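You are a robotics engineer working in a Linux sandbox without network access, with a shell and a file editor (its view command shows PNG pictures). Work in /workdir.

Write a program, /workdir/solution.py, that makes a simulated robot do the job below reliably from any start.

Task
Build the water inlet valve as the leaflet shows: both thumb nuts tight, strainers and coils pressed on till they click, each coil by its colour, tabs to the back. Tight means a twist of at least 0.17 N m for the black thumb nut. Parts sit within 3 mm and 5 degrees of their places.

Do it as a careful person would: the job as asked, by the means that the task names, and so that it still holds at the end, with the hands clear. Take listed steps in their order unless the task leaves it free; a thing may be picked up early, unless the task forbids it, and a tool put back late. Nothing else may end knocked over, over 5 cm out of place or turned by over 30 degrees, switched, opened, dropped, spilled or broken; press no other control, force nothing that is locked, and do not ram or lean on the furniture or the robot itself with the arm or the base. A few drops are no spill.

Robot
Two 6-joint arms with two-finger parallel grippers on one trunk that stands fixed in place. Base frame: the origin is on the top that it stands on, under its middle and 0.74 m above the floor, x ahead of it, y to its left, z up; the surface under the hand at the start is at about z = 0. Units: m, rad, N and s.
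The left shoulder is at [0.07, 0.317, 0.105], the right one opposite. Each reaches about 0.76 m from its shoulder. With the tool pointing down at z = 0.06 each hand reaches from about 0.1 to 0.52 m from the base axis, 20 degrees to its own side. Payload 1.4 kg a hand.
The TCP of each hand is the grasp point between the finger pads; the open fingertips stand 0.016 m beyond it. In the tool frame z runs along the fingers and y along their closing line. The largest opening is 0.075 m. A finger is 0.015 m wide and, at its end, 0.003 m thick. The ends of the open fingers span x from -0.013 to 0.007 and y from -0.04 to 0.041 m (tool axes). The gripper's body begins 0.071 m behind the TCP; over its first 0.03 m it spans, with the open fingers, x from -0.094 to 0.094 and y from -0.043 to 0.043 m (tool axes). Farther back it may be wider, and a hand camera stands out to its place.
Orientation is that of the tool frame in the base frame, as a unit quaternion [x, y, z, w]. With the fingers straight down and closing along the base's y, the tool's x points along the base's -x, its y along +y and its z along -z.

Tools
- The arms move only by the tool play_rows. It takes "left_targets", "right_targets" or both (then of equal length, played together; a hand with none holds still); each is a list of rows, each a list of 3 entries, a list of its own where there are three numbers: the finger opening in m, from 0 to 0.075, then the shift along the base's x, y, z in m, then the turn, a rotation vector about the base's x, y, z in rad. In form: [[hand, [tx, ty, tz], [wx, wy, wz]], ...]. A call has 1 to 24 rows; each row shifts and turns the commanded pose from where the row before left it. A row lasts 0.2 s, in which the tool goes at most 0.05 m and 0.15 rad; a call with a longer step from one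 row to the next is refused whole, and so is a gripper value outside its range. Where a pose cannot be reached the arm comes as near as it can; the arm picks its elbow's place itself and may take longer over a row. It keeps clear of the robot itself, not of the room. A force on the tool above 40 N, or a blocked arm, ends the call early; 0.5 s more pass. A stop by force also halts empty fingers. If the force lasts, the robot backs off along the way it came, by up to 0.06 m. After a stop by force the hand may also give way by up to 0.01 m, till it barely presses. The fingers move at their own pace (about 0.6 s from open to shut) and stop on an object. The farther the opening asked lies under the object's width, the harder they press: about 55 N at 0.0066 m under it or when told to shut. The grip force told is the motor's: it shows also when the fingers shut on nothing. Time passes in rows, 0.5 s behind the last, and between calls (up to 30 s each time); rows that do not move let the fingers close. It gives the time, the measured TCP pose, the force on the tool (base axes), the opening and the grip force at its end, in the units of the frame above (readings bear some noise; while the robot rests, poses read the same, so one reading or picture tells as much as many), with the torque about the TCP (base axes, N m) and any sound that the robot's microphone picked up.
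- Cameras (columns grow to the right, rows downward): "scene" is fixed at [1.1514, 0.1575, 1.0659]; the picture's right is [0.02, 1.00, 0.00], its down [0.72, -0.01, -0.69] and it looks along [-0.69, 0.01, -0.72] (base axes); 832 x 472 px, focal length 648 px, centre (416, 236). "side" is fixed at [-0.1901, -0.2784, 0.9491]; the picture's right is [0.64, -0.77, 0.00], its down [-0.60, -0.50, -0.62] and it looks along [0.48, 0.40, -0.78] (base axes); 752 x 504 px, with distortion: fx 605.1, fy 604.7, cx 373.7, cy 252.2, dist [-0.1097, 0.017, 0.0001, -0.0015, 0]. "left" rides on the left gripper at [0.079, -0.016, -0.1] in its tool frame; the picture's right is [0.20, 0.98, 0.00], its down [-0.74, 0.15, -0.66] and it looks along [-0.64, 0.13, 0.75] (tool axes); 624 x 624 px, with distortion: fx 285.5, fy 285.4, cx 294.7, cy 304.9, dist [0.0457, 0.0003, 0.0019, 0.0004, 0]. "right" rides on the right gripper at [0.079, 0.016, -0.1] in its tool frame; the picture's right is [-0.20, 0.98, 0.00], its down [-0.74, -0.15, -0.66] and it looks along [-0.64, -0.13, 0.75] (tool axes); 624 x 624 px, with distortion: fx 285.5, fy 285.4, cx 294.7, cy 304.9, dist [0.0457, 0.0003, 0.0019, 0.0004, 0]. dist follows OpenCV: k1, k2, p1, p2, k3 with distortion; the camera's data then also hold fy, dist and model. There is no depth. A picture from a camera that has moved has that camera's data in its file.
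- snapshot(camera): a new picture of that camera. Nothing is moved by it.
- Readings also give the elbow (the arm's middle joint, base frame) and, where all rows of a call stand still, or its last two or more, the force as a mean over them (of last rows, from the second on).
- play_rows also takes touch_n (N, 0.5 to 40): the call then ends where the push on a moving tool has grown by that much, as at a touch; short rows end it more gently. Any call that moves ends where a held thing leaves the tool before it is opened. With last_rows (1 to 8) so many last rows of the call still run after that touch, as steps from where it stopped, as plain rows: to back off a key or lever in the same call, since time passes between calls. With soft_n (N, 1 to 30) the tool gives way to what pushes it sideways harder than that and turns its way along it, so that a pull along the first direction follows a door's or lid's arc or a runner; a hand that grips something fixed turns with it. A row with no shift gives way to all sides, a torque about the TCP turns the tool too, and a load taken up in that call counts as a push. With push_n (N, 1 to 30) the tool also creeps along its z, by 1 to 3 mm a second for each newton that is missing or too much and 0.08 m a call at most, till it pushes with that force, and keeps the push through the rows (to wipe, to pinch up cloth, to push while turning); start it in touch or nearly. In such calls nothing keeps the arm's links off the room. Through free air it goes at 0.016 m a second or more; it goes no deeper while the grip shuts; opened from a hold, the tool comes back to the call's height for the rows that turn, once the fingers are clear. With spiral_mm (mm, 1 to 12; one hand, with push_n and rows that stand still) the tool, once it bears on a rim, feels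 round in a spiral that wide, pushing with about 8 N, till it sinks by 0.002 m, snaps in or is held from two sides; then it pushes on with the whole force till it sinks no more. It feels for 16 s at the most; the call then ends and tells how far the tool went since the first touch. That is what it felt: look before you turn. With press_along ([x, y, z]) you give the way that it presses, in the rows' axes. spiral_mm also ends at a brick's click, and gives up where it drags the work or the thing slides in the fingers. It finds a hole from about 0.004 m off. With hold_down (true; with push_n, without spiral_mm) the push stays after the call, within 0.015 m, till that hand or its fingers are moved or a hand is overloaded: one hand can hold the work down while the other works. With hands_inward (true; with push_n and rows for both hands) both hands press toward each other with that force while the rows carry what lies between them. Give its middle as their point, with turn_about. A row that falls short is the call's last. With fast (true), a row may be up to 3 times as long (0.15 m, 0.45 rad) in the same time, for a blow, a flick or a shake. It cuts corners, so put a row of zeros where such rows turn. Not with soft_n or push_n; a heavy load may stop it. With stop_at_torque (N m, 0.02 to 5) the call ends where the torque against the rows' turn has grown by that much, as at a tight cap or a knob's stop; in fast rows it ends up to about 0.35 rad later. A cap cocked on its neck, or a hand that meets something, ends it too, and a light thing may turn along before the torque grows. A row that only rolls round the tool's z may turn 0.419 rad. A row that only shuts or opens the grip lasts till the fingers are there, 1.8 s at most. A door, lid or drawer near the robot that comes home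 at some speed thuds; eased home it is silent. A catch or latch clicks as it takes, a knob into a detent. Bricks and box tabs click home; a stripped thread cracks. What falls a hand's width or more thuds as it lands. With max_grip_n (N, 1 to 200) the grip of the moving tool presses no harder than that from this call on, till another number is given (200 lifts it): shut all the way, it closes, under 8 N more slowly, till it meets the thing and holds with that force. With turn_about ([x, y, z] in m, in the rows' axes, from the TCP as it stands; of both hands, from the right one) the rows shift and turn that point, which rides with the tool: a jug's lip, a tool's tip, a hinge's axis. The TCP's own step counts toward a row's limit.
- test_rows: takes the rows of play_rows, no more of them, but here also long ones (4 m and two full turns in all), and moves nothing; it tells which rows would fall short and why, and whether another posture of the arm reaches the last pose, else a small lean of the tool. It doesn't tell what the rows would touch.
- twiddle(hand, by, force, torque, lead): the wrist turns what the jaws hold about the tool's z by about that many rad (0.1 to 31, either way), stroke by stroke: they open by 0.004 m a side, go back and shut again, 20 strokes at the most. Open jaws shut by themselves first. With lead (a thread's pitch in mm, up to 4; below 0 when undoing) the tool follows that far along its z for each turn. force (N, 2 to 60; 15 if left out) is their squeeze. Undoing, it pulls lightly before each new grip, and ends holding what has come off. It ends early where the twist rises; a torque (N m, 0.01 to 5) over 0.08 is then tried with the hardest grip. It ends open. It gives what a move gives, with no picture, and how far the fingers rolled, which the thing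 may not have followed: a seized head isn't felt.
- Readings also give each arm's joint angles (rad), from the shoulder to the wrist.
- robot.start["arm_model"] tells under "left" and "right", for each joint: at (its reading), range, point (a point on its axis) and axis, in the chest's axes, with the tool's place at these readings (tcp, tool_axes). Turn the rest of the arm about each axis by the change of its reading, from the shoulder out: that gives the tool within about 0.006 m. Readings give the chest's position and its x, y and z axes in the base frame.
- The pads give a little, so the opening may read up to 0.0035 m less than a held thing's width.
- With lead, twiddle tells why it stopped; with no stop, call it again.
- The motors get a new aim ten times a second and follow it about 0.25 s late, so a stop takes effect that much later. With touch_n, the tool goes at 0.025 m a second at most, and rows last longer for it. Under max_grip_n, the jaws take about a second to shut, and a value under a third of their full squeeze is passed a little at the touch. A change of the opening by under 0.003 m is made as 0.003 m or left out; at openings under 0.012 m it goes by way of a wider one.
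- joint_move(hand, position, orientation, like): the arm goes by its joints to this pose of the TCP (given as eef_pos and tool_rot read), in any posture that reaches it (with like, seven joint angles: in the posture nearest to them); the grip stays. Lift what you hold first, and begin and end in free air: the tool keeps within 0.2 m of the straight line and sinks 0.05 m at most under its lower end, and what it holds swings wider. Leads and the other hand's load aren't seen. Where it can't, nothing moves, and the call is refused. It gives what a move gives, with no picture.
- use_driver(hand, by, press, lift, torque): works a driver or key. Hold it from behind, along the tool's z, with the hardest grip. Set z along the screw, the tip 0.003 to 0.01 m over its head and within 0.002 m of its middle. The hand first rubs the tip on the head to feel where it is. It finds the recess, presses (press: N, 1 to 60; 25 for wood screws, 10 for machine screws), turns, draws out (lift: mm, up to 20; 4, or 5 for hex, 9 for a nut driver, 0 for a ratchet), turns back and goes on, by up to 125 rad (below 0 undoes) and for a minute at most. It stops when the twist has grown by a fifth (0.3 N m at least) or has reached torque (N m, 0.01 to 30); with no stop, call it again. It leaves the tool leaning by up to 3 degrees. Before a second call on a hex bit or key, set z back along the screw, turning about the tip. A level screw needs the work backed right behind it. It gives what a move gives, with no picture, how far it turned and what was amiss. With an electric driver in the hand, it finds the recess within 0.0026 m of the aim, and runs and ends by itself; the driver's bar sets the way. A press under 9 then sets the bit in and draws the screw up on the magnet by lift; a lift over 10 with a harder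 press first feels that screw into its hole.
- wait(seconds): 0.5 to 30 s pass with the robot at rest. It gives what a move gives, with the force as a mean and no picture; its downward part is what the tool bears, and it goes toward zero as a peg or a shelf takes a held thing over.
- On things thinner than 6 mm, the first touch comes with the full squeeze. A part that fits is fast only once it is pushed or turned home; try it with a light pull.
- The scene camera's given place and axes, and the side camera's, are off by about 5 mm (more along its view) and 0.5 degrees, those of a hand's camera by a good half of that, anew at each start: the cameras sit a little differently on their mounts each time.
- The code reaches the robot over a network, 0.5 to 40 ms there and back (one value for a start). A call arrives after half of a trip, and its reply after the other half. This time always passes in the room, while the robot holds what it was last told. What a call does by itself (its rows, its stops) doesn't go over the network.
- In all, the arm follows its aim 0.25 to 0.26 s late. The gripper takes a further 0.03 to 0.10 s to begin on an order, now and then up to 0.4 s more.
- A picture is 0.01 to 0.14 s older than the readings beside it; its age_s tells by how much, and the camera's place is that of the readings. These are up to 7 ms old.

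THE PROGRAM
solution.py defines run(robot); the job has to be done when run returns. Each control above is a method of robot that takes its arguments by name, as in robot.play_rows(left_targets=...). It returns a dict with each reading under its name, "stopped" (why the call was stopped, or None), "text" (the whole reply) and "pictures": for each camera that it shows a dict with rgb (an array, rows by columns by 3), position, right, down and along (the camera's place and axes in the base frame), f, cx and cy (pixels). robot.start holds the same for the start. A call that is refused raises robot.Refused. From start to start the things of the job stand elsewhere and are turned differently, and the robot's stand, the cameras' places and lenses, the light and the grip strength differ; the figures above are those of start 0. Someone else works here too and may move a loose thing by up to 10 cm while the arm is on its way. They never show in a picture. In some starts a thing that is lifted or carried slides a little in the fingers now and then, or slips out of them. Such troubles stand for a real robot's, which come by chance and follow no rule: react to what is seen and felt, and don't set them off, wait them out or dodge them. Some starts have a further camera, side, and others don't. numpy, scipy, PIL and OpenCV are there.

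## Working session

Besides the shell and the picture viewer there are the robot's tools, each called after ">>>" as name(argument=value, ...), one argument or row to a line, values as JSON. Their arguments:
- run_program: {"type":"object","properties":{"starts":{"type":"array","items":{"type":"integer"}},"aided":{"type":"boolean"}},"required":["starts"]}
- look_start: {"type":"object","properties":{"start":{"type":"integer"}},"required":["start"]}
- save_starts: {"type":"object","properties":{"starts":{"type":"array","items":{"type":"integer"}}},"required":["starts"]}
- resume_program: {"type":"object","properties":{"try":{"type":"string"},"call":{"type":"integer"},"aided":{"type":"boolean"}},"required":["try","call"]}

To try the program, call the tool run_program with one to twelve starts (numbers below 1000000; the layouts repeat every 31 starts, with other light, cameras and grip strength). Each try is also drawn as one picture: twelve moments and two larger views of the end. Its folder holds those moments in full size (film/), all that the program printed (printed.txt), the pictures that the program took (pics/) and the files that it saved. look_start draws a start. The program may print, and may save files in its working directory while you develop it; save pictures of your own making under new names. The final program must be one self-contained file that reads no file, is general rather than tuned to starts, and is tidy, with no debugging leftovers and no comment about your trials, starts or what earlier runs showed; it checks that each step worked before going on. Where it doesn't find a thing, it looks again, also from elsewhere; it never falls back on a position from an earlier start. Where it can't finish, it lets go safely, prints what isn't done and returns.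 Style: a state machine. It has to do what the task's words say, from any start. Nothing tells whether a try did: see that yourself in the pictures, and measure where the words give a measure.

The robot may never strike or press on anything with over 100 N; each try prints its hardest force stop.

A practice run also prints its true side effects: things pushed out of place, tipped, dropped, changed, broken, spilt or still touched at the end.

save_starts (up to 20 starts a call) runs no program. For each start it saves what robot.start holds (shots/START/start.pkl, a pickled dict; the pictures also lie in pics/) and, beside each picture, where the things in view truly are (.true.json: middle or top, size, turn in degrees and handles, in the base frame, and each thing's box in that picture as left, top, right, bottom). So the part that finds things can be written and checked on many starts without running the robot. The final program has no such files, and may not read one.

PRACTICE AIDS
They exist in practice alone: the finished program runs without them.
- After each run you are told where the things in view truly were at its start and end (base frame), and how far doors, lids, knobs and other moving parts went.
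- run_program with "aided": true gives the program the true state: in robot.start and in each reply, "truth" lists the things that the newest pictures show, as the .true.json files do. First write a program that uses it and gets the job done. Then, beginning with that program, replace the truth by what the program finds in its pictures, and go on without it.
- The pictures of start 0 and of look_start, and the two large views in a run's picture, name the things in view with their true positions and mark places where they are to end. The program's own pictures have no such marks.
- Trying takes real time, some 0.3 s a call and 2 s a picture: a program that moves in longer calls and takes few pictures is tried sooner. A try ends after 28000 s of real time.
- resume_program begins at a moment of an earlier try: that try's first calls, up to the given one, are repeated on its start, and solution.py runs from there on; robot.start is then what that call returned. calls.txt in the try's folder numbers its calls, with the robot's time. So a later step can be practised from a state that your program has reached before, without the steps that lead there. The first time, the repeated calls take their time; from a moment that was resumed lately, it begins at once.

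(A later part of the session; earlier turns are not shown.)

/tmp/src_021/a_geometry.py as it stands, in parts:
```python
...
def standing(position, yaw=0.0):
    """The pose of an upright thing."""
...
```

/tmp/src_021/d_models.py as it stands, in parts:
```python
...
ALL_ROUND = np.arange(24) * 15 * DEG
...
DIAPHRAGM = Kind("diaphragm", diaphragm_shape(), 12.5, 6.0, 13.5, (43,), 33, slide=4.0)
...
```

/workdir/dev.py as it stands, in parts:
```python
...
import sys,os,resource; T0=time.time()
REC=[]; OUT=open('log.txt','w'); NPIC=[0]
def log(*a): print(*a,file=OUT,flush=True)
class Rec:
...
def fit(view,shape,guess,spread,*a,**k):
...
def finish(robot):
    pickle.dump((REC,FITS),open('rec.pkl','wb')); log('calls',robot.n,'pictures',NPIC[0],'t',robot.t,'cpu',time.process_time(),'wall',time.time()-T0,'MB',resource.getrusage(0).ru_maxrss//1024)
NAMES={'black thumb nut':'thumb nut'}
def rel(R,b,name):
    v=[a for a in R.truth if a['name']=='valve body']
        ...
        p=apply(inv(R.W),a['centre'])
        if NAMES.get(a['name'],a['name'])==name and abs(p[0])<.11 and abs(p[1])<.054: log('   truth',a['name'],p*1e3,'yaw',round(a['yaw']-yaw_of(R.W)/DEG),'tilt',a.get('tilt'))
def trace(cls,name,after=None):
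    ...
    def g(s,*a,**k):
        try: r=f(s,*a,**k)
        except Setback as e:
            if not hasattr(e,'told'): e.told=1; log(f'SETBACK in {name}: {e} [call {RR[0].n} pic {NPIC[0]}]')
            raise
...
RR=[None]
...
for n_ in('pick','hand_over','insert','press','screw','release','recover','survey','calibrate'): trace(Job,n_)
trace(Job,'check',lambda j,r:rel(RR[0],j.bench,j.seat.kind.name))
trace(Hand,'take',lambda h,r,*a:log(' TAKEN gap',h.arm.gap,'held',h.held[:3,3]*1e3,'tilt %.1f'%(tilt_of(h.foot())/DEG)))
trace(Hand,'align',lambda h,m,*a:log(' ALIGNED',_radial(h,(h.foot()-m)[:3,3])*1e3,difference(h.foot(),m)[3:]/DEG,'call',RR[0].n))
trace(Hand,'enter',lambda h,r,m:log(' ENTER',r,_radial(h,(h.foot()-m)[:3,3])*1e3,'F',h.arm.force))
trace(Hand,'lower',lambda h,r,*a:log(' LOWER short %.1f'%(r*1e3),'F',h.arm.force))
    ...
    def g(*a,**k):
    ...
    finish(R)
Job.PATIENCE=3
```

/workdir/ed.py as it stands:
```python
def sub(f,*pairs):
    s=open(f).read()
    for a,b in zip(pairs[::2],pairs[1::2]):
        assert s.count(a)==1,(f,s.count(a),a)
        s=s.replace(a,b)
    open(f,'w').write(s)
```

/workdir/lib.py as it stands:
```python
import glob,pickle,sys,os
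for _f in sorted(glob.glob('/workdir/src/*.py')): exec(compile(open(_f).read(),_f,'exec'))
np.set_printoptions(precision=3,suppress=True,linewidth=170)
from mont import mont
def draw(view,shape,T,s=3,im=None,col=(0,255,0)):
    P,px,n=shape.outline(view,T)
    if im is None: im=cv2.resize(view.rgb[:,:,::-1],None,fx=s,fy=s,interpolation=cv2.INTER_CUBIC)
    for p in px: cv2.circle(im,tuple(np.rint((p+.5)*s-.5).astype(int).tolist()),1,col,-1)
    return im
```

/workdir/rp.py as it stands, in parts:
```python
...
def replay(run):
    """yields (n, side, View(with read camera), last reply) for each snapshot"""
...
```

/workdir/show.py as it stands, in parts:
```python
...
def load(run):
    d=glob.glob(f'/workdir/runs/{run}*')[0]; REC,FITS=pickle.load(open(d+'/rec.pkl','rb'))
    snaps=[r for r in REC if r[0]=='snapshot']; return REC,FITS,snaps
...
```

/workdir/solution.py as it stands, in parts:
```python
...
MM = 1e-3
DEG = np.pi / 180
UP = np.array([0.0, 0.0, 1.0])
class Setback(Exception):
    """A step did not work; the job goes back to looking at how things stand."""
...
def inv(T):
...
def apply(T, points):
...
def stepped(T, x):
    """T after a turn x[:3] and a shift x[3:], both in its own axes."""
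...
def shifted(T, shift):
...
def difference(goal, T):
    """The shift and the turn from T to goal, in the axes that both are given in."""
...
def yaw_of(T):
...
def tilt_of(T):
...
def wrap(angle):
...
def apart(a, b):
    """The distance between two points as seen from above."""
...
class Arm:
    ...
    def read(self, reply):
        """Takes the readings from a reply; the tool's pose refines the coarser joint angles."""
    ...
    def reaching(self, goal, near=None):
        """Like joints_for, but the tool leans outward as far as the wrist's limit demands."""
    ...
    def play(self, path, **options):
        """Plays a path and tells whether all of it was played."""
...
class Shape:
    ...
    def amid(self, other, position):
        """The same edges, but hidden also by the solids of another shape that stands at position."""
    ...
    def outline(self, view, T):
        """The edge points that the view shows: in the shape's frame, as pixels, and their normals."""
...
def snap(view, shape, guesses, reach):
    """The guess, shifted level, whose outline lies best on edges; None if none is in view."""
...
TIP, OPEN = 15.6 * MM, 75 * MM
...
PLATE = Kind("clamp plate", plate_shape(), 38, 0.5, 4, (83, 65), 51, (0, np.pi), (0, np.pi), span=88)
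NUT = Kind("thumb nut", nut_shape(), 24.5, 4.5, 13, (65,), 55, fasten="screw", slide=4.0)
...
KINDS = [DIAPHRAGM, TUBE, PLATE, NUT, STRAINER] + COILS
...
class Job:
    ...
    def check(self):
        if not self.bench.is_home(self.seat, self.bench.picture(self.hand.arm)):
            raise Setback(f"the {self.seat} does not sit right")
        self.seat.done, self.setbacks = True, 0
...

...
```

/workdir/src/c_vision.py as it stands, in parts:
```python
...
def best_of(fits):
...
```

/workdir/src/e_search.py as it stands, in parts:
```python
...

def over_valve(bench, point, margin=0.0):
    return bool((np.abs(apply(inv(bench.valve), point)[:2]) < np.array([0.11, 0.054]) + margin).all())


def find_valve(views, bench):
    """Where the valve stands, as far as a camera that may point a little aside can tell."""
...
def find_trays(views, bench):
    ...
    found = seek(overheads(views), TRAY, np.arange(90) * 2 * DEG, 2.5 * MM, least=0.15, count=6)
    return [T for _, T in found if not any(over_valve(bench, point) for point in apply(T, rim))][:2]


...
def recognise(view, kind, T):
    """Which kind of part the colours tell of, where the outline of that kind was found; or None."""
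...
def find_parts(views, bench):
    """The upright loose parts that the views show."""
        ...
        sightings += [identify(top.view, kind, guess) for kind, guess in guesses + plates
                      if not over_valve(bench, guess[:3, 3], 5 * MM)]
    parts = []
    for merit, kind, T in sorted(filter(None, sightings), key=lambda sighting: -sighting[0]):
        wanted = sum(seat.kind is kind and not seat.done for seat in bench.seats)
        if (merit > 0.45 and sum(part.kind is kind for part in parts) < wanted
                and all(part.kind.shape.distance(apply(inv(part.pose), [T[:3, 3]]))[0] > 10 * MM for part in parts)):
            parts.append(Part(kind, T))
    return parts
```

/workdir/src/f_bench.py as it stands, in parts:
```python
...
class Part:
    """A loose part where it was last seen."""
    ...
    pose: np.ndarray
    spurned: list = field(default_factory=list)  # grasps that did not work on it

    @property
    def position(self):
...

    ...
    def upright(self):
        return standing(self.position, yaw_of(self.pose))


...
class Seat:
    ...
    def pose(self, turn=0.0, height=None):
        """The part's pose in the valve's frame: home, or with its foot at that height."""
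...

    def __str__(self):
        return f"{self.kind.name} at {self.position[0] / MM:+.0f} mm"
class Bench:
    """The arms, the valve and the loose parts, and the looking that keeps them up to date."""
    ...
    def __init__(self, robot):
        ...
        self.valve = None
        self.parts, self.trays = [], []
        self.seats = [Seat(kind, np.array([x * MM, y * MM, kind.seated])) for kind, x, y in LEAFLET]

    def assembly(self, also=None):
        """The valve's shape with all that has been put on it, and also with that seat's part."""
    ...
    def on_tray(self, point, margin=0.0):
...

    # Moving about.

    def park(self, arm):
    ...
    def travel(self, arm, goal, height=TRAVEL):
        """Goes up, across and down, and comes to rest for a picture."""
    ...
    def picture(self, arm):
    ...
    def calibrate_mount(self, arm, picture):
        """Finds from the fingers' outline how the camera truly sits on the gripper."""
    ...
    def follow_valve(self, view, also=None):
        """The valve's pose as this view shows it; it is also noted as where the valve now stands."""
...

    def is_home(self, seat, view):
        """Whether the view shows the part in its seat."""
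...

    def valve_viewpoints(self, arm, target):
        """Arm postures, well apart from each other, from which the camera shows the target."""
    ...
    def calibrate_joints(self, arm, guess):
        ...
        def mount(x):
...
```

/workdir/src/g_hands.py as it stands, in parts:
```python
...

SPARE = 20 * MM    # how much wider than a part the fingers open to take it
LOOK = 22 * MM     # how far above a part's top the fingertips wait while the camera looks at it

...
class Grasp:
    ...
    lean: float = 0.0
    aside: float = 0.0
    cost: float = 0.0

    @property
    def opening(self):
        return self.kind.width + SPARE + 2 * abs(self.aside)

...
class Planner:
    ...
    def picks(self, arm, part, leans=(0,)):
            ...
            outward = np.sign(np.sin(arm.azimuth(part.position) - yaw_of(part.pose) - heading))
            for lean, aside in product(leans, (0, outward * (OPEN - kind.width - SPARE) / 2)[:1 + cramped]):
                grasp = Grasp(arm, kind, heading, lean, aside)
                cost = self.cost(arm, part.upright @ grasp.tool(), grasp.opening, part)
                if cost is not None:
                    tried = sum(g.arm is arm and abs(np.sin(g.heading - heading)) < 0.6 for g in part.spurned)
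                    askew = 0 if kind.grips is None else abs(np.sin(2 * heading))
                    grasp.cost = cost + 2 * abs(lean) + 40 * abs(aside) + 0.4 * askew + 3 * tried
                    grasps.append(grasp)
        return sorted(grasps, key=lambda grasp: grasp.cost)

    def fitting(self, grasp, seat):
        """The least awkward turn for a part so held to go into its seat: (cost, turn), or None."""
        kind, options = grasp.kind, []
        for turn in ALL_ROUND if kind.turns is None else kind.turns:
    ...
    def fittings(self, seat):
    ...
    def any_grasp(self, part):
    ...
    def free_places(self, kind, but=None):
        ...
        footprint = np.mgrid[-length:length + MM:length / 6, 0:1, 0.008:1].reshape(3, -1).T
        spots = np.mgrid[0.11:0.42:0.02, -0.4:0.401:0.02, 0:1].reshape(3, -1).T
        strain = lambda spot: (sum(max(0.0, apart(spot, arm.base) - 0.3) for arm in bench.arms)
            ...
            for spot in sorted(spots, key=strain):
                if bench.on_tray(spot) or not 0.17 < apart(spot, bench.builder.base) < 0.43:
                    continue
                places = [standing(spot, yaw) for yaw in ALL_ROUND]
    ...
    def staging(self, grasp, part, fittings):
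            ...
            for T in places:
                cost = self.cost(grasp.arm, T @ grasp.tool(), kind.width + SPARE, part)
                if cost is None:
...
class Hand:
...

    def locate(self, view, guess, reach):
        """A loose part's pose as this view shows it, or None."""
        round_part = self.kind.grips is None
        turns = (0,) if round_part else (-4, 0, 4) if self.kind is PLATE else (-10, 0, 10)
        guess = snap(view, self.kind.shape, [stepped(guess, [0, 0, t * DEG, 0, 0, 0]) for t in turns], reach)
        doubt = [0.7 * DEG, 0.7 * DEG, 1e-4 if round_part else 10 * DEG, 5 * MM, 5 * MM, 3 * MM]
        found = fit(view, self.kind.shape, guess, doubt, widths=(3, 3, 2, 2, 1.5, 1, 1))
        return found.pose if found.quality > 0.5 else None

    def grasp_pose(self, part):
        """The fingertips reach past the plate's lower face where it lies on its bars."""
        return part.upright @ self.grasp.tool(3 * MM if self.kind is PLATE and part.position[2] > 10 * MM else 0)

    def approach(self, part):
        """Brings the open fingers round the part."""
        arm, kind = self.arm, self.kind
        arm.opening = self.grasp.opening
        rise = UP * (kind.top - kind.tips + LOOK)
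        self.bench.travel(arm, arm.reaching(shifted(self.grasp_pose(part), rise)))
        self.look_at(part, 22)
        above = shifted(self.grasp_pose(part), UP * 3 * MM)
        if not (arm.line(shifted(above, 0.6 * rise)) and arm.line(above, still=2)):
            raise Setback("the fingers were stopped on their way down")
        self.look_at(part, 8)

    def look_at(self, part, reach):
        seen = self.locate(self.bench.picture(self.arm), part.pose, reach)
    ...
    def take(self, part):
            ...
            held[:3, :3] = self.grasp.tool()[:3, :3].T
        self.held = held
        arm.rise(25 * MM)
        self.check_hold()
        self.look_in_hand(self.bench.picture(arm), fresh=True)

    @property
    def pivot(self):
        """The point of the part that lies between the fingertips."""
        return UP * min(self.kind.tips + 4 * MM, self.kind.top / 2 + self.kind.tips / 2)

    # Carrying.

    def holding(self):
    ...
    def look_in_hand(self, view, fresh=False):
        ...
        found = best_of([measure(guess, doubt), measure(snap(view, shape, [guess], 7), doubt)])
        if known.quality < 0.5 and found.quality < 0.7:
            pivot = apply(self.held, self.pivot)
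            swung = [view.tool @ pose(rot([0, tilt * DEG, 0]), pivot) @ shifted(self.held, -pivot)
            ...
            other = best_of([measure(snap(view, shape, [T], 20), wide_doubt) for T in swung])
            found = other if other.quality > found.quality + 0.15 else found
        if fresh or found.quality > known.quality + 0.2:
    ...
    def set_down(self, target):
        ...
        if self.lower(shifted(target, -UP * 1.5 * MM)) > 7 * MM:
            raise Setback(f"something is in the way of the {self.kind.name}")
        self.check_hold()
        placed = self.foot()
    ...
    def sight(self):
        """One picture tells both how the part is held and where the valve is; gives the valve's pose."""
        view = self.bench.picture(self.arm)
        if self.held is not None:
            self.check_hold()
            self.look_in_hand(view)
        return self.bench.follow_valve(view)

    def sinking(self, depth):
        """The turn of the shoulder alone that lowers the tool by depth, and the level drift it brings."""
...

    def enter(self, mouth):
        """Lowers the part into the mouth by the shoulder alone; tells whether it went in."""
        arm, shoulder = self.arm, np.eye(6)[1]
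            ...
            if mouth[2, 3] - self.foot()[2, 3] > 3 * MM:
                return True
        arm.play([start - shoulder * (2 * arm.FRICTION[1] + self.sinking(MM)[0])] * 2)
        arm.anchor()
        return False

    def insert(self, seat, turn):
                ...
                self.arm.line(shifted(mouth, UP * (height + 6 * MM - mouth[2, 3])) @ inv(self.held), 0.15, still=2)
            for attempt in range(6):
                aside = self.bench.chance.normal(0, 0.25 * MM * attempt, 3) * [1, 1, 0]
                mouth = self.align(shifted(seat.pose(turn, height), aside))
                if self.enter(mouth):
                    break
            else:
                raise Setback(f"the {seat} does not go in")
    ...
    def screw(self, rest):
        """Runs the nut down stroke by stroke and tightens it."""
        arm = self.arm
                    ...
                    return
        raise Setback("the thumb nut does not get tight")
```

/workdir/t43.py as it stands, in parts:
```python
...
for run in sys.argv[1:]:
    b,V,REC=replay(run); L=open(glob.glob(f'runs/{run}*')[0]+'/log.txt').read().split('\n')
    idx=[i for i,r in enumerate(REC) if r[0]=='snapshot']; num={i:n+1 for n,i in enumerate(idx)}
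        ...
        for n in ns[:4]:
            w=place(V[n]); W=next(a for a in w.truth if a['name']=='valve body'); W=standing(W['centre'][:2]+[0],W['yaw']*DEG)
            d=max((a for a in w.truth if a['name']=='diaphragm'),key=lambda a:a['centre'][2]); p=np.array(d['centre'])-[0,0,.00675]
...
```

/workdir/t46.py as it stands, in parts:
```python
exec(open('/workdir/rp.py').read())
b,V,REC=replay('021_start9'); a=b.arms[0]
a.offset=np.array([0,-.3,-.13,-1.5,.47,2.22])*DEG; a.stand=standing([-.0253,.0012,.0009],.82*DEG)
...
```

```bash
cd /workdir && python - <<'E'
from ed import sub
sub('src/g_hands.py',
'''        if known.quality < 0.5 and found.quality < 0.7:
''','''        if found.quality < 0.55 or (found.quality > known.quality + 0.2 and not fresh):
''','found.quality + 0.15 else found','found.quality + 0.1 else found',
# grasp with a narrower opening
'''    aside: float = 0.0
    cost: float = 0.0
''','''    aside: float = 0.0
    spare: float = 20 * MM  # how much wider than the part the fingers open
    cost: float = 0.0
''','return self.kind.width + SPARE + 2 * abs(self.aside)','return self.kind.width + self.spare + 2 * abs(self.aside)',
'''SPARE = 20 * MM    # how much wider than a part the fingers open to take it
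LOOK = 22 * MM     # how''','''LOOK = 22 * MM  # how''',
'''            for lean, aside in product(leans, (0, outward * (OPEN - kind.width - SPARE) / 2)[:1 + cramped]):
                grasp = Grasp(arm, kind, heading, lean, aside)
                cost = self.cost(arm, part.upright @ grasp.tool(), grasp.opening, part)
                if cost is not None:
                    tried = sum(g.arm is arm and abs(np.sin(g.heading - heading)) < 0.6 for g in part.spurned)
                    askew = 0 if kind.grips is None else abs(np.sin(2 * heading))
                    grasp.cost = cost + 2 * abs(lean) + 40 * abs(aside) + 0.4 * askew + 3 * tried
                    grasps.append(grasp)
''','''            tried = sum(g.arm is arm and abs(np.sin(g.heading - heading)) < 0.6 for g in part.spurned)
            askew = 0 if kind.grips is None else abs(np.sin(2 * heading))
            for lean, off_centre, spare in product(leans, range(1 + cramped), (20 * MM, 11 * MM)):
                grasp = Grasp(arm, kind, heading, lean, off_centre * outward * (OPEN - kind.width - spare) / 2, spare)
                cost = self.cost(arm, part.upright @ grasp.tool(), grasp.opening, part)
                if cost is not None:
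                    grasp.cost = cost + 2 * abs(lean) + off_centre + 2 * (spare < 15 * MM) + 0.4 * askew + 3 * tried
                    grasps.append(grasp)
''','kind.width + SPARE, part)','kind.width + 20 * MM, part)',
'np.mgrid[0.11:0.42:0.02, -0.4:0.401:0.02, 0:1]','np.mgrid[0.11:0.42:0.02, -0.3:0.301:0.02, 0:1]',
'''                if bench.on_tray(spot) or not 0.17 < apart(spot, bench.builder.base) < 0.43:
''','''                if (bench.on_tray(spot) or not 0.17 < apart(spot, bench.builder.base) < 0.43
                        or any(apart(spot, other) < 0.05 for other in bench.blocked)):
''',
# taking
'''    def locate(self, view, guess, reach):
        """A loose part's pose as this view shows it, or None."""
        round_part = self.kind.grips is None
        turns = (0,) if round_part else (-4, 0, 4) if self.kind is PLATE else (-10, 0, 10)
        guess = snap(view, self.kind.shape, [stepped(guess, [0, 0, t * DEG, 0, 0, 0]) for t in turns], reach)
        doubt = [0.7 * DEG, 0.7 * DEG, 1e-4 if round_part else 10 * DEG, 5 * MM, 5 * MM, 3 * MM]
        found = fit(view, self.kind.shape, guess, doubt, widths=(3, 3, 2, 2, 1.5, 1, 1))
        return found.pose if found.quality > 0.5 else None
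''','''    def locate(self, view, guess, reach):
        """A loose part's pose as this view shows it, or None."""
        round_part, shape = self.kind.grips is None, self.bench.in_context(self.kind.shape, guess)
        turns = (0,) if round_part else (-4, 0, 4) if self.kind is PLATE else range(0, 360, 10)
        guess = snap(view, shape, [stepped(guess, [0, 0, t * DEG, 0, 0, 0]) for t in turns], reach)
        doubt = [0.7 * DEG, 0.7 * DEG, 1e-4 if round_part else 10 * DEG, 5 * MM, 5 * MM, 3 * MM]
        found = fit(view, shape, guess, doubt, widths=(3, 3, 2, 2, 1.5, 1, 1))
        return found.pose if found.quality > 0.5 else None
''',
'''        """The fingertips reach past the plate's lower face where it lies on its bars."""
        return part.upright @ self.grasp.tool(3 * MM if self.kind is PLATE and part.position[2] > 10 * MM else 0)
''','''        """The fingertips reach past the plate's lower face where that is off the table."""
        return part.upright @ self.grasp.tool(3 * MM if self.kind is PLATE and part.position[2] > 10 * MM else 0)
''',
'''        """Brings the open fingers round the part."""
        arm, kind = self.arm, self.kind
''','''        """Brings the open fingers round the part; tells whether it is still turned as was planned for."""
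        arm, kind, yaw = self.arm, self.kind, yaw_of(part.pose)
''','''        self.look_at(part, 22)
''','''        self.look_at(part, 22)
        if abs(wrap(yaw_of(part.pose) - yaw)) > 20 * DEG:
            return False
''','''        self.look_at(part, 8)
''','''        self.look_at(part, 8)
        return True
''','''        self.held = held
        arm.rise(25 * MM)
        self.check_hold()
        self.look_in_hand(self.bench.picture(arm), fresh=True)
''','''        self.held = held

    def lift(self, fresh=False):
        """Raises the part clear of the table or of its seat, and looks at how it is held."""
        foot = self.foot()[:3, 3]
        if self.bench.over_valve(foot):
            self.arm.rise(max(0.0, self.kind.mouths[0] + 9 * MM - foot[2]), pace=0.2)
        else:
            self.arm.rise(25 * MM)
        self.check_hold()
        self.look_in_hand(self.bench.picture(self.arm), fresh)
''',
'''            raise Setback(f"something is in the way of the {self.kind.name}")
''','''            self.bench.blocked.append(target[:3, 3])
            raise Setback(f"something is in the way of the {self.kind.name}")
''',
'''        """One picture tells both how the part is held and where the valve is; gives the valve's pose."""
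        view = self.bench.picture(self.arm)
        if self.held is not None:
            self.check_hold()
            self.look_in_hand(view)
        return self.bench.follow_valve(view)
''','''        """One picture tells both how the part is held and where the valve is; gives the valve's pose."""
        self.check_hold()
        view = self.bench.picture(self.arm)
        self.look_in_hand(view)
        if tilt_of(self.grasp.tool() @ self.held) > 10 * DEG:
            raise Setback(f"the {self.kind.name} has swung in the fingers")
        return self.bench.follow_valve(view)
''',
'''    def enter(self, mouth):
        """Lowers''','''    def learn_from_rim(self, place):
        """A part that bears on the rim is level with it, which tells its distance from the camera."""
        rim = self.sight() @ place
        sight_line = self.held[:3, 3] - self.arm.mount[:3, 3]
        sight_line /= (self.arm.pose()[:3, :3] @ sight_line)[2]
        rise = rim[2, 3] - self.foot()[2, 3]
        if abs(rise) < 3.5 * MM:
            self.held = shifted(self.held, sight_line * rise)

    def enter(self, mouth, place):
        """Lowers''','''                return True
        arm.play([start - shoulder''','''                return True
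        if self.kind.grips is None:
            self.learn_from_rim(place)
        arm.play([start - shoulder''',
'''            for attempt in range(6):
                aside = self.bench.chance.normal(0, 0.25 * MM * attempt, 3) * [1, 1, 0]
                mouth = self.align(shifted(seat.pose(turn, height), aside))
                if self.enter(mouth):
                    break
''','''            for scatter in (0, 0, 0.3, 0.4, 0.5, 0.7, 0.9):
                place = shifted(seat.pose(turn, height), self.bench.chance.normal(0, scatter * MM, 3) * [1, 1, 0])
                mouth = self.align(place)
                if self.enter(mouth, place):
                    break
''',
'''        """Runs the nut down stroke by stroke and tightens it."""''','''        """Runs the nut down stroke by stroke and tightens it; tells whether it got tight."""''',
'''                    return
        raise Setback("the thumb nut does not get tight")''','''                    return True
        return False
''')
sub('src/e_search.py','''def over_valve(bench, point, margin=0.0):
    return bool((np.abs(apply(inv(bench.valve), point)[:2]) < np.array([0.11, 0.054]) + margin).all())


''','','over_valve(bench, point) for','bench.over_valve(point) for','over_valve(bench, guess[:3, 3], 5 * MM)','bench.over_valve(guess[:3, 3], 5 * MM)',
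'''        wanted = sum(seat.kind is kind and not seat.done for seat in bench.seats)
        if (merit > 0.45 and sum(part.kind is kind for part in parts) < wanted
''','''        if (merit > 0.45 and bench.lacks(kind, parts)
''','''    return parts
''' if open('src/e_search.py').read().endswith('\n') else '    return parts','''    return parts
''')
s=open('src/f_bench.py').read()
a=s.index('    def is_home('); b=s.index('    def valve_viewpoints(')
s=s[:a]+'''    def in_seat(self, seat, view):
        """The pose, in the valve's frame, of the part that this view shows in or on the seat; or None."""
        kind, valve, fits = seat.kind, self.follow_valve(view, seat), []
        doubt = [1.5 * DEG, 1.5 * DEG, 1e-4 if kind.grips is None else 5 * DEG, MM, MM, 2 * MM]
        tilts = [(0, 0)] if kind is PLATE else [(0, 0), (0.15, 0), (-0.15, 0), (0, 0.15), (0, -0.15)]
        for height, tilt in product(np.arange(kind.seated, kind.mouths[0] + 3 * MM, 3 * MM), tilts):
            place = seat.pose(0, height)
            shape = kind.shape.amid(self.assembly(), -place[:3, 3])
            fits.append(fit(view, shape, valve @ stepped(place, [*tilt, 0, 0, 0, 0]), doubt, widths=(3, 2, 2, 1.5, 1, 1)))
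        found = fits[0] if fits[0].quality > best_of(fits).quality - 0.12 else best_of(fits)
        return inv(valve) @ found.pose if found.quality > 0.45 else None

'''+s[b:]
open('src/f_bench.py','w').write(s.rstrip('\n')+'\n')
sub('src/f_bench.py','''    def __str__(self):''','''    def holds(self, T):
        """Whether a part with that pose in the valve's frame is home."""
        error = difference(self.pose(), T)
        return np.linalg.norm(error[:3]) < 2.6 * MM and np.linalg.norm(error[3:]) < 4.5 * DEG

    def __str__(self):''','''        self.parts, self.trays = [], []
''','''        self.parts, self.trays, self.blocked = [], [], []
''','''    # Moving about.
''','''    def over_valve(self, point, margin=0.0):
        return bool((np.abs(apply(inv(self.valve), point)[:2]) < np.array([0.11, 0.054]) + margin).all())

    def in_context(self, shape, T):
        """A part's shape at the pose T; on the valve, that is in the way of the view."""
        return shape.amid(self.assembly(), apply(inv(T), self.valve[:3, 3])) if self.over_valve(T[:3, 3]) else shape

    def lacks(self, kind, parts):
        """Whether more parts of that kind are needed than are among these."""
        return sum(part.kind is kind for part in parts) < sum(s.kind is kind and not s.done for s in self.seats)

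    def note(self, found, older):
        """Lists the parts just found, and then older ones as long as any are lacking."""
        self.parts = list(found)
        for old in older:
            twins = [part for part in found if apart(part.position, old.position) < 0.02]
            if twins:
                twins[0].spurned = old.spurned
            elif not old.doubted and self.lacks(old.kind, self.parts):
                self.parts.append(old)

    # Moving about.
''','''  # grasps that did not work on it
''','''  # grasps that did not work on it
    doubted: bool = False                        # it may be gone from there
''')
E
cat > src/h_job.py <<'E'


# --------------------------------------------------------------------------- the state machine

class Job:
    """Each state is a method that does its bit and returns the next state."""

    PATIENCE = 10  # setbacks that one step may have

    def __init__(self, robot):
        self.bench = Bench(robot)
        self.planner = Planner(self.bench)
        self.views = []
        self.seat = None       # the step at hand
        self.fittings = None   # how the builder can bring a part into that seat
        self.part = self.hand = None
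        self.place = None      # where the part is put down, unless it goes straight into the seat
        self.rest = None       # where it has come to rest in the seat
        self.fastened = False
        self.spot = None       # where a part was lost
        self.setbacks = 0
        self.reviewed = False

    def run(self):
        state = self.wake
        while state is not None:
            try:
                state = state()
            except (Setback, self.bench.robot.Refused, ArithmeticError, ValueError) as setback:
                print(f"Setback: {setback}.")
                self.setbacks += 1
                endings = [self.give_up, self.withdraw, self.report]
                state = ([self.recover] * self.PATIENCE + endings)[self.setbacks - 1]

    # Getting to know the bench.

    def wake(self):
        bench = self.bench
        for arm in bench.arms:
            bench.calibrate_mount(arm, bench.robot.start["pictures"][arm.side])
            bench.park(arm)
        return self.survey

    def survey(self):
        self.views = self.bench.survey()
        return self.calibrate

    def calibrate(self):
        bench = self.bench
        guess = find_valve(self.views, bench)
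        bench.builder, bench.helper = sorted(bench.arms, key=lambda arm: apart(arm.base, guess[:3, 3]))
        bench.valve = None
        bench.valve = bench.calibrate_joints(bench.builder, guess)
        bench.calibrate_joints(bench.helper, bench.valve)
        for view in self.views:
            view.camera = view.arm.pose(view.joints) @ view.arm.mount
        bench.trays = find_trays(self.views, bench)
        bench.parts = find_parts(self.views, bench)
        self.seat, self.setbacks = bench.seats[0], 0
        return self.choose if self.all_found() else self.search

    def all_found(self):
        return not any(self.bench.lacks(kind, self.bench.parts) for kind in KINDS)

    def search(self):
        """Looks for loose parts where one was lost and, if any is still lacking, everywhere."""
        bench, spot, self.spot = self.bench, self.spot, None
        older = bench.parts if spot is None else sorted(bench.parts, key=lambda part: -apart(part.position, spot))
        bench.note(find_parts(bench.survey(spot), bench), older)
        return self.choose if spot is None or self.all_found() else self.search

    # One step of the leaflet.

    def choose(self):
        """Picks a part for the seat at hand and the way of that part: straight in, or by a stop."""
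        bench, planner = self.bench, self.planner
        self.hand = self.place = None
        parts = [part for part in bench.parts if part.kind is self.seat.kind]
        if not parts:
            raise Setback(f"no {self.seat.kind.name} is to be seen")
        self.fittings = planner.fittings(self.seat)
        on_valve = [part for part in parts if bench.over_valve(part.position)]
        for self.part in on_valve or sorted(parts, key=lambda part: apart(part.position, bench.builder.base)):
            grasp = planner.direct(self.part, self.fittings)
            if grasp is None:
                grasp = planner.any_grasp(self.part)
                self.place = grasp and planner.staging(grasp, self.part, self.fittings)
                if self.place is None:
                    continue
            self.hand = Hand(bench, grasp)
            return self.pick
        raise Setback(f"no {self.seat.kind.name} can be brought to its seat")

    def pick(self):
        hand, part = self.hand, self.part
        self.fastened, part.doubted = False, True
        part.spurned.append(hand.grasp)
        if not hand.approach(part):
            part.doubted, part.spurned = False, []
            return self.choose
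        hand.take(part)
        self.bench.parts.remove(part)
        self.rest = self.bench.valve @ self.seat.pose(0, NUT.seated + NUT.slide)
        if part.kind is NUT and np.linalg.norm(part.position - self.rest[:3, 3] + UP * 3 * MM) < 6 * MM:
            self.rest[:2, 3] = part.position[:2]
            return self.screw
        hand.lift(fresh=True)
        return self.insert if self.place is None else self.hand_over

    def hand_over(self):
        self.bench.parts.append(Part(self.seat.kind, self.hand.set_down(self.place)))
        return self.choose

    def insert(self):
        self.rest = self.hand.insert(self.seat, self.fittings[self.hand.grasp.heading][1])
        return {"lay": self.release, "press": self.press, "screw": self.screw}[self.seat.kind.fasten]

    def press(self):
        self.fastened = self.hand.press()
        if not self.fastened:
            raise Setback(f"the {self.seat} does not click")
        return self.release

    def screw(self):
        self.fastened = self.hand.screw(self.rest)
        return self.release

    def release(self):
        self.hand.let_go()
        return self.check

    def check(self):
        if not self.is_done(self.bench.in_seat(self.seat, self.bench.picture(self.hand.arm))):
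            raise Setback(f"the {self.seat} is not home")
        return self.tick_off

    def is_done(self, T):
        return T is not None and self.seat.holds(T) and (self.fastened or self.seat.kind.fasten == "lay")

    def tick_off(self):
        self.seat.done, self.setbacks, self.hand = True, 0, None
        waiting = [seat for seat in self.bench.seats if not seat.done]
        if waiting:
            self.seat = waiting[0]
            return self.choose
        return self.withdraw

    # Setbacks and endings.

    def recover(self):
        """A part that is still held gets another go, or is put down to be taken anew."""
        hand = self.hand
        if self.seat is None:
            return self.survey
        if hand is None:
            return self.search
        if hand.holding() and not self.fastened:
            hand.lift()
            return self.insert if self.place is None and self.setbacks % 2 else self.put_aside
        self.hand, self.spot = None, hand.arm.pose()[:3, 3]
        hand.let_go()
        return self.inspect if self.bench.over_valve(self.spot, 0.03) else self.search

    def put_aside(self):
        self.place = self.planner.staging(self.hand.grasp, self.part, self.fittings)
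        if self.place is None:
            raise Setback(f"there is no room to put the {self.seat.kind.name} down")
        return self.hand_over

    def inspect(self):
        """Takes a close look at the seat: its part may be home, sit askew or be missing."""
        bench, seat, kind = self.bench, self.seat, self.seat.kind
        bench.parts = [part for part in bench.parts if not bench.over_valve(part.position)]
        headings = sorted(self.fittings, key=lambda heading: self.fittings[heading][0])
        seen = None
        for heading, height in zip(headings * 2, (LOOK / 2, LOOK)):
            over = seat.pose(self.fittings[heading][1], kind.mouths[0] + kind.top - kind.tips + height)
            tool = bench.valve @ over @ Grasp(bench.builder, kind, heading).tool()
            bench.travel(bench.builder, bench.builder.reaching(tool))
            T = bench.in_seat(seat, bench.picture(bench.builder))
            if self.is_done(T):
                return self.tick_off
            seen = seen if T is None else T
        if seen is None:
            return self.search
        bench.parts.append(Part(kind, bench.valve @ seen))
        return self.choose

    def give_up(self):
        """Puts down what is held, on the bare table if there is room."""
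        hand = self.hand
        if hand is not None and hand.holding() and not self.fastened:
            hand.lift()
            self.put_aside()
            self.hand_over()
        return self.withdraw

    def withdraw(self):
        if self.hand is not None and self.hand.held is not None:
            self.hand.let_go()
        if self.bench.active is not None:
            self.bench.park(self.bench.active)
        return self.report

    def report(self):
        missing = [str(seat) for seat in self.bench.seats if not seat.done]
        print("Not done: " + ", ".join(missing) + "." if missing else "The valve is built.")


def run(robot):
    Job(robot).run()
E
sed -i '/self.reviewed = False/d' src/h_job.py
python - <<'E'
from ed import sub
sub('dev.py','''REC=[]; OUT''','''class Stream:
    f=open('rec.pkl','wb')
    def append(s,x): pickle.dump(x,s.f); s.f.flush()
REC=Stream(); OUT''',"pickle.dump((REC,FITS),open('rec.pkl','wb'));","REC.append(('fits',{},FITS));",
"trace(Job,'check',lambda j,r:rel(RR[0],j.bench,j.seat.kind.name))","""for n_ in('check','inspect','search','put_aside','give_up','withdraw'): trace(Job,n_)
def _in_seat(b,*a):
    QUIET[0]+=1
    try: T=_is(b,*a)
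    finally: QUIET[0]-=1
    d=None if T is None else difference(T,a[0].pose())
    log(' INSEAT',NPIC[0],*([None] if d is None else [d[:3]*1e3,d[3:]/DEG])); rel(RR[0],b,a[0].kind.name,a[0].position); return T
_is=Bench.in_seat; Bench.in_seat=_in_seat
def _look(h,view,fresh=False):
    old=h.held; QUIET[0]+=1
    try: _lh(h,view,fresh)
    finally: QUIET[0]-=1
    if h.held is not old: d=difference(h.held,old); log(' HELD' if fresh else ' SLID',NPIC[0],h.held[:3,3]*1e3,'by',d[:3]*1e3,d[3:]/DEG)
    FITS.append((NPIC[0],'held',h.kind.shape.outline(copy_unhidden(view),view.tool@h.held)[1].astype(np.float32),0))
def copy_unhidden(v): v=copy(v); v.hidden=v.hidden*0; return v
_lh=Hand.look_in_hand; Hand.look_in_hand=_look
def _rim(h,p):
    old=h.held; _lr(h,p); log(' RIM',(h.held-old)[:3,3]*1e3)
_lr=Hand.learn_from_rim; Hand.learn_from_rim=_rim""",
"def rel(R,b,name):","def rel(R,b,name,at):","abs(p[0])<.11 and abs(p[1])<.054:","apart(p,at)<.022:",
"lambda h,r,m:log(' ENTER'","lambda h,r,m,p:log(' ENTER'",
"""        except Setback as e:
            if not hasattr(e,'told'): e.told=1; log(f'SETBACK in {name}: {e} [call {RR[0].n} pic {NPIC[0]}]')""","""        except Exception as e:
            if not hasattr(e,'told'): e.told=1; log(f'SETBACK in {name}: {e} [call {RR[0].n} pic {NPIC[0]}]','' if isinstance(e,Setback) else traceback.format_exc())""",
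"Job.PATIENCE=3","Job.PATIENCE=5\n")
sub('show.py',"REC,FITS=pickle.load(open(d+'/rec.pkl','rb'))","""f=open(d+'/rec.pkl','rb'); REC=[]; FITS=[]
    try:
        while 1: REC.append(pickle.load(f))
    except (EOFError,pickle.UnpicklingError): pass
    if len(REC)==1: REC,FITS=REC[0]
    elif REC[-1][0]=='fits': FITS=REC.pop()[2]""")
E
cat > mk.sh <<'E'
#!/bin/bash
cd /workdir; cat src/*.py dev.py $1 > solution.py; python -m pyflakes solution.py 2>/dev/null | head; python -c "compile(open('solution.py').read(),'s','exec')"
E
chmod +x mk.sh; ./mk.sh; for f in src/*.py; do tail -c1 $f | xxd -p; done | tr '\n' ' '; awk 'length>120{print FILENAME": "FNR}' src/*.py
```

```text
src/e_search.py: 110
src/f_bench.py: 227
src/f_bench.py: 251bash: xxd: command not found
bash: xxd: command not found
bash: xxd: command not found
bash: xxd: command not found
bash: xxd: command not found
bash: xxd: command not found
bash: xxd: command not found
bash: xxd: command not found
```

```bash
cd /workdir && python - <<'E'
from ed import sub
sub('src/h_job.py','''        self.setbacks = 0

''','''        self.setbacks = self.rounds = 0

''','''        self.hand = self.place = None
''','''        self.hand = self.place = None
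        self.rounds += 1
        if self.rounds > 2 * self.PATIENCE:
            return self.give_up
''','self.seat.done, self.setbacks, self.hand = True, 0, None','self.seat.done, self.hand = True, None\n        self.setbacks = self.rounds = 0')
E
./mk.sh; cat > t48.py <<'E'
exec(open('/workdir/rp.py').read())
import re,time
np.set_printoptions(precision=1,suppress=True,linewidth=200)
for run in sys.argv[1:]:
    b,V,REC=replay(run); L=open(glob.glob(f'runs/{run}*')[0]+'/log.txt').read().split('\n'); k=-1
    for i,l in enumerate(L):
        if l.startswith('====='): seat=next(s for s in b.seats if l[6:].startswith(str(s)))
        m=re.match(r'   fit#(\d+) valve .* at \[(.*?)\]',l)
        if m and i+2<len(L) and ('truth' in L[i+2] or 'does not sit' in L[i+2]):
            v=place(V[int(m.group(1))]); W=next(a for a in v.truth if a['name']=='valve body'); b.valve=standing(W['centre'][:2]+[0],W['yaw']*DEG)
            b.follow_valve(v,seat); t=time.time(); T=b.in_seat(seat,v); d=difference(T,seat.pose()); print(seat,seat.holds(T),d[:3]*1e3,d[3:]/DEG,'%.1fs'%(time.time()-t),end=' ')
            seat.done=True
            nxt=next((s for s in b.seats if not s.done),None)
            if nxt:
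                T=b.in_seat(nxt,v); print('| empty:',None if T is None else (nxt.holds(T),difference(T,nxt.pose())[:3]*1e3))
E
python t48.py 021_start23 018_start11; cat t36.py | head -30
```

```text
diaphragm at -46 mm True [-0.3 -0.3  0.3] [-0.   0.9 -0. ] 0.3s | empty: (np.False_, array([-1. , -1.3,  9.1]))
diaphragm at +0 mm True [-0.2 -0.3  0.2] [-0.4  0.8  0. ] 0.3s | empty: (np.False_, array([-0.9, -1.2,  8.8]))
diaphragm at +46 mm True [-0.1 -0.3  0. ] [-0.2  0.9  0. ] 0.4s | empty: None
guide tube at -46 mm True [ 0.3 -0.9 -0.5] [-0.6  0.1 -0. ] 0.4s | empty: None
guide tube at +0 mm True [-0.4 -0.7 -1. ] [-0.8  0.2 -0. ] 0.4s | empty: (np.False_, array([-0.7,  0.5, -5.3]))
guide tube at +46 mm True [ 0.3 -0.8 -1. ] [-0.8 -0.  -0. ] 0.4s | empty: None
clamp plate at +0 mm True [-0.9 -0.7 -1. ] [-1.   0.2 -0. ] 0.3s | empty: None
thumb nut at -88 mm True [-0.4 -0.2  0.7] [-0.2 -0.  -0. ] 0.4s | empty: None
thumb nut at +88 mm True [-0.1  0.  -0.5] [-0.4  0.7  0. ] 0.4s | empty: None
strainer at -23 mm True [ 0.  -0.  -0.8] [-0.4  1.  -0. ] 0.5s | empty: None
strainer at +23 mm True [-0.8 -0.  -0.6] [-0.3  0.8 -0. ] 0.9s | empty: None
red coil at -46 mm True [-0.4 -0.2  1.5] [-0.5  0.4 -0.4] 1.3s | empty: None
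white coil at +0 mm True [-0.1 -0.2  0.6] [-1.   0.1 -1. ] 1.4s | empty: None
blue coil at +46 mm True [-0.1  0.3 -0.1] [-0.9  0.3 -0.7] 1.4s diaphragm at -46 mm True [-0.5  0.1  0.8] [ 0.3  0.  -0. ] 0.3s | empty: (np.False_, array([-0.9,  1.1,  8.9]))
diaphragm at +0 mm True [-0.4  0.1  1.2] [ 0.4 -0.4  0. ] 0.3s | empty: (np.False_, array([-0.9,  1.1,  9. ]))
diaphragm at +46 mm True [-0.3  0.3  0.8] [ 0.6 -0.1 -0. ] 0.4s | empty: None
guide tube at -46 mm True [-0.3  0.6  0. ] [-0.1  0.5 -0. ] 0.4s | empty: None
guide tube at +0 mm True [-0.6  0.5 -0.9] [-0.3  0.5 -0. ] 0.4s | empty: (np.False_, array([-0.8, -1.1, -4.7]))
guide tube at +46 mm True [-0.5 -0.1 -1.2] [-0.2  0.2  0. ] 0.4s | empty: None
exec(open('/workdir/sv.py').read())
for run in sys.argv[1:]:
    b,views,T,W,cal=survey(run); t=time.time()
    for v in views: place(v)
    g=find_valve(views,b); print(run,'valve',(g[:2,3]-W[:2,3])*1e3,wrap(yaw_of(g)-yaw_of(W))/DEG,'%.1fs'%(time.time()-t)); cal(); t=time.time()
    b.trays=find_trays(views,b)
    for Q in b.trays:
        a=min((a for a in T if 'tray' in a['name']),key=lambda a:apart(a['centre'],Q[:3,3]),default=None)
        print('  tray',Q[:2,3],a and (Q[:2,3]-a['centre'][:2])*1e3,a and wrap(2*(yaw_of(Q)-(a['yaw']+90)*DEG))/2/DEG,'%.1fs'%(time.time()-t))
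    t=time.time(); P=find_parts(views,b); print('  parts',len(P),'%.1fs'%(time.time()-t))
    for p in P:
        a=min(T,key=lambda a:apart(a['centre'],p.position)+.02*('tray' in a['name'])); d=apart(a['centre'],p.position)
        print('    %-12s %-16s'%(p.kind.name,a['name']),np.round(p.position*1e3),'d %.1f'%(d*1e3),'z %.1f'%((p.position[2]-a['foot_top_z'][0])*1e3),'yaw %.0f'%(wrap(yaw_of(p.pose)-a['yaw']*DEG)/DEG) if p.kind.grips else '')
```

```bash
cd /workdir && python - <<'E'
from ed import sub
sub('src/f_bench.py','''            fits.append(fit(view, shape, valve @ stepped(place, [*tilt, 0, 0, 0, 0]), doubt, widths=(3, 2, 2, 1.5, 1, 1)))
        found = fits[0] if fits[0].quality > best_of(fits).quality - 0.12 else best_of(fits)
        return inv(valve) @ found.pose if found.quality > 0.45 else None
''','''            guess = valve @ stepped(place, [*tilt, 0, 0, 0, 0])
            fits.append(fit(view, shape, guess, doubt, widths=(3, 2, 2, 1.5, 1, 1)))
        home, best = fits[0], best_of(fits)
        if home.quality > max(0.45, best.quality - 0.12) and seat.holds(inv(valve) @ home.pose):
            return inv(valve) @ home.pose
        T = inv(valve) @ best.pose
        likely = best.quality > 0.5 and T[2, 3] > kind.seated - 2 * MM and recognise(view, kind, best.pose) is kind
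        return T if likely else None
''')
E
python t48.py 021_start23 | cut -c1-22,50- | head -7; cat > t49.py <<'E'
exec(open('/workdir/rp.py').read())
b,V,REC=replay('021_start9'); b.seats[0].done=True
for n in (53,54,55):
    v=place(V[n]); W=next((a for a in v.truth if a['name']=='valve body'),None)
    if W is None: continue
    b.valve=standing(W['centre'][:2]+[0],W['yaw']*DEG)
    try: b.follow_valve(v); T=b.in_seat(b.seats[1],v)
    except Setback: continue
    print(n,T is not None and difference(T,b.seats[1].pose())*1e3,[(a['centre'],a['tilt']) for a in v.truth if a['name']=='diaphragm'])
E
python t49.py; cat sv.py | head -20; python - <<'E'
import subprocess,resource
print(subprocess.run('python t36.py 021_start9 | head -5',shell=True,capture_output=True,text=True).stdout, resource.getrusage(resource.RUSAGE_CHILDREN).ru_maxrss//1024)
E
```

```text
diaphragm at -46 mm Tr0.9 -0. ] 0.3s | empty: None
diaphragm at +0 mm Tru.8  0. ] 0.3s | empty: None
diaphragm at +46 mm Tr0.9  0. ] 0.4s | empty: None
guide tube at -46 mm T 0.1 -0. ] 0.3s | empty: None
guide tube at +0 mm Tr0.2 -0. ] 0.4s | empty: None
guide tube at +46 mm T-0.  -0. ] 0.4s | empty: None
clamp plate at +0 mm T 0.2 -0. ] 0.3s | empty: None
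53 [  -0.361    0.214    2.949 -142.422   -1.222    0.092] [([0.121, 0.362, 0.007], 0), ([0.231, -0.067, 0.045], 24), ([0.277, -0.07, 0.04], 0)]
54 [  0.624   0.826   8.758 -18.387  10.866   0.   ] [([0.121, 0.362, 0.007], 0), ([0.231, -0.067, 0.045], 24), ([0.277, -0.07, 0.04], 0)]
55 [   0.406    0.109    7.13   -15.568 -100.469   -1.17 ] [([0.121, 0.362, 0.007], 0), ([0.231, -0.067, 0.045], 24), ([0.277, -0.07, 0.04], 0)]
exec(open('/workdir/rp.py').read())
import time
NAMES={'black thumb nut':'thumb nut'}
def survey(run):
    """calibrated bench, survey views, truth (in the bench's frame)"""
    b,V,REC=replay(run); FITS=load(run)[1]
    T=[]
    for v in V.values(): place(v)
    # survey views: those before the first calibration picture (side switches l->r->builder)
    sides=[v.side for v in V.values()]; first=next(n for n,nm,px,q in FITS if nm=='valve' and n>0); 
    if sum(1 for n,nm,px,q in FITS if nm=='valve' and n==first)>0 and 'own' in open(glob.glob(f'/workdir/runs/{run}*')[0]+'/log.txt').read()[:0]: pass
    import re; m=re.search(r'SURVEYED (\d+)',open(glob.glob(f'/workdir/runs/{run}*')[0]+'/log.txt').read()); ns=int(m.group(1)) if m else first-1
    for n in range(ns,0,-1):
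        for a in V[n].truth or []:
            if not any(c['name']==a['name'] and apart(a['centre'],c['centre'])<.003 for c in T): T.append(a)
    if not T:
        from truth import things; T=things(int(run.split('start')[1])%31)
    tv=next(a for a in T if a['name']=='valve body'); W=standing(tv['centre'][:2]+[0],tv['yaw']*DEG)
    raw=[V[n] for n in range(1,ns+1)]
    def calibrate():
021_start9 valve [-8.    30.441] -2.999993991816477 7.8s
  tray [0.282 0.218] [-1.5  7.5] 0.0 1.9s
  tray [ 0.277 -0.343] [-6.5  7.5] 0.0 1.9s
  parts 14 18.4s
    blue coil    blue coil        [ 203. -280.    4.] d 6.8 z 0.4 yaw -0
 556
```

```bash
cd /workdir && python - <<'E'
from ed import sub
sub('src/f_bench.py','''        doubt = [1.5 * DEG, 1.5 * DEG, 1e-4 if kind.grips is None else 5 * DEG, MM, MM, 2 * MM]
        tilts = [(0, 0)] if kind is PLATE else [(0, 0), (0.15, 0), (-0.15, 0), (0, 0.15), (0, -0.15)]
''','''        tilts = [np.zeros(2)] + [lean * DEG * np.array([np.cos(way), np.sin(way)])
                                 for lean in {PLATE: (), DIAPHRAGM: (10, 22)}.get(kind, (8,)) for way in ALL_ROUND[::4]]
''','''            guess = valve @ stepped(place, [*tilt, 0, 0, 0, 0])
''','''            guess = valve @ stepped(place, [*tilt, 0, 0, 0, 0])
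            doubt = [1.5 * DEG + np.hypot(*tilt) / 4] * 2 + [1e-4 if kind.grips is None else 5 * DEG, MM, MM, 2 * MM]
''','''        return standing(self.position, yaw_of(self.pose))
''','''        """The pose that it would have if it were righted about where it is gripped."""
        grip = UP * (self.kind.tips + 4 * MM)
        return standing(apply(self.pose, grip) - grip, yaw_of(self.pose))
''')
E
python t49.py | cut -c1-70; python t48.py 021_start23 | cut -c1-30,60- | head -4; ./mk.sh
```

```text
53 [  0.338   0.624   6.899 336.587 -79.365  -6.944] [([0.121, 0.362, 
54 [  0.48    0.737   8.548 -12.536  29.059   2.221] [([0.121, 0.362, 
55 [  0.022  -0.938   5.679 -16.811 -60.845  -8.743] [([0.121, 0.362, 
diaphragm at -46 mm True [-0.30.7s | empty: None
diaphragm at +0 mm True [-0.2 .8s | empty: None
diaphragm at +46 mm True [-0.10.8s | empty: None
guide tube at -46 mm True [ 0. 0.4s | empty: None
```

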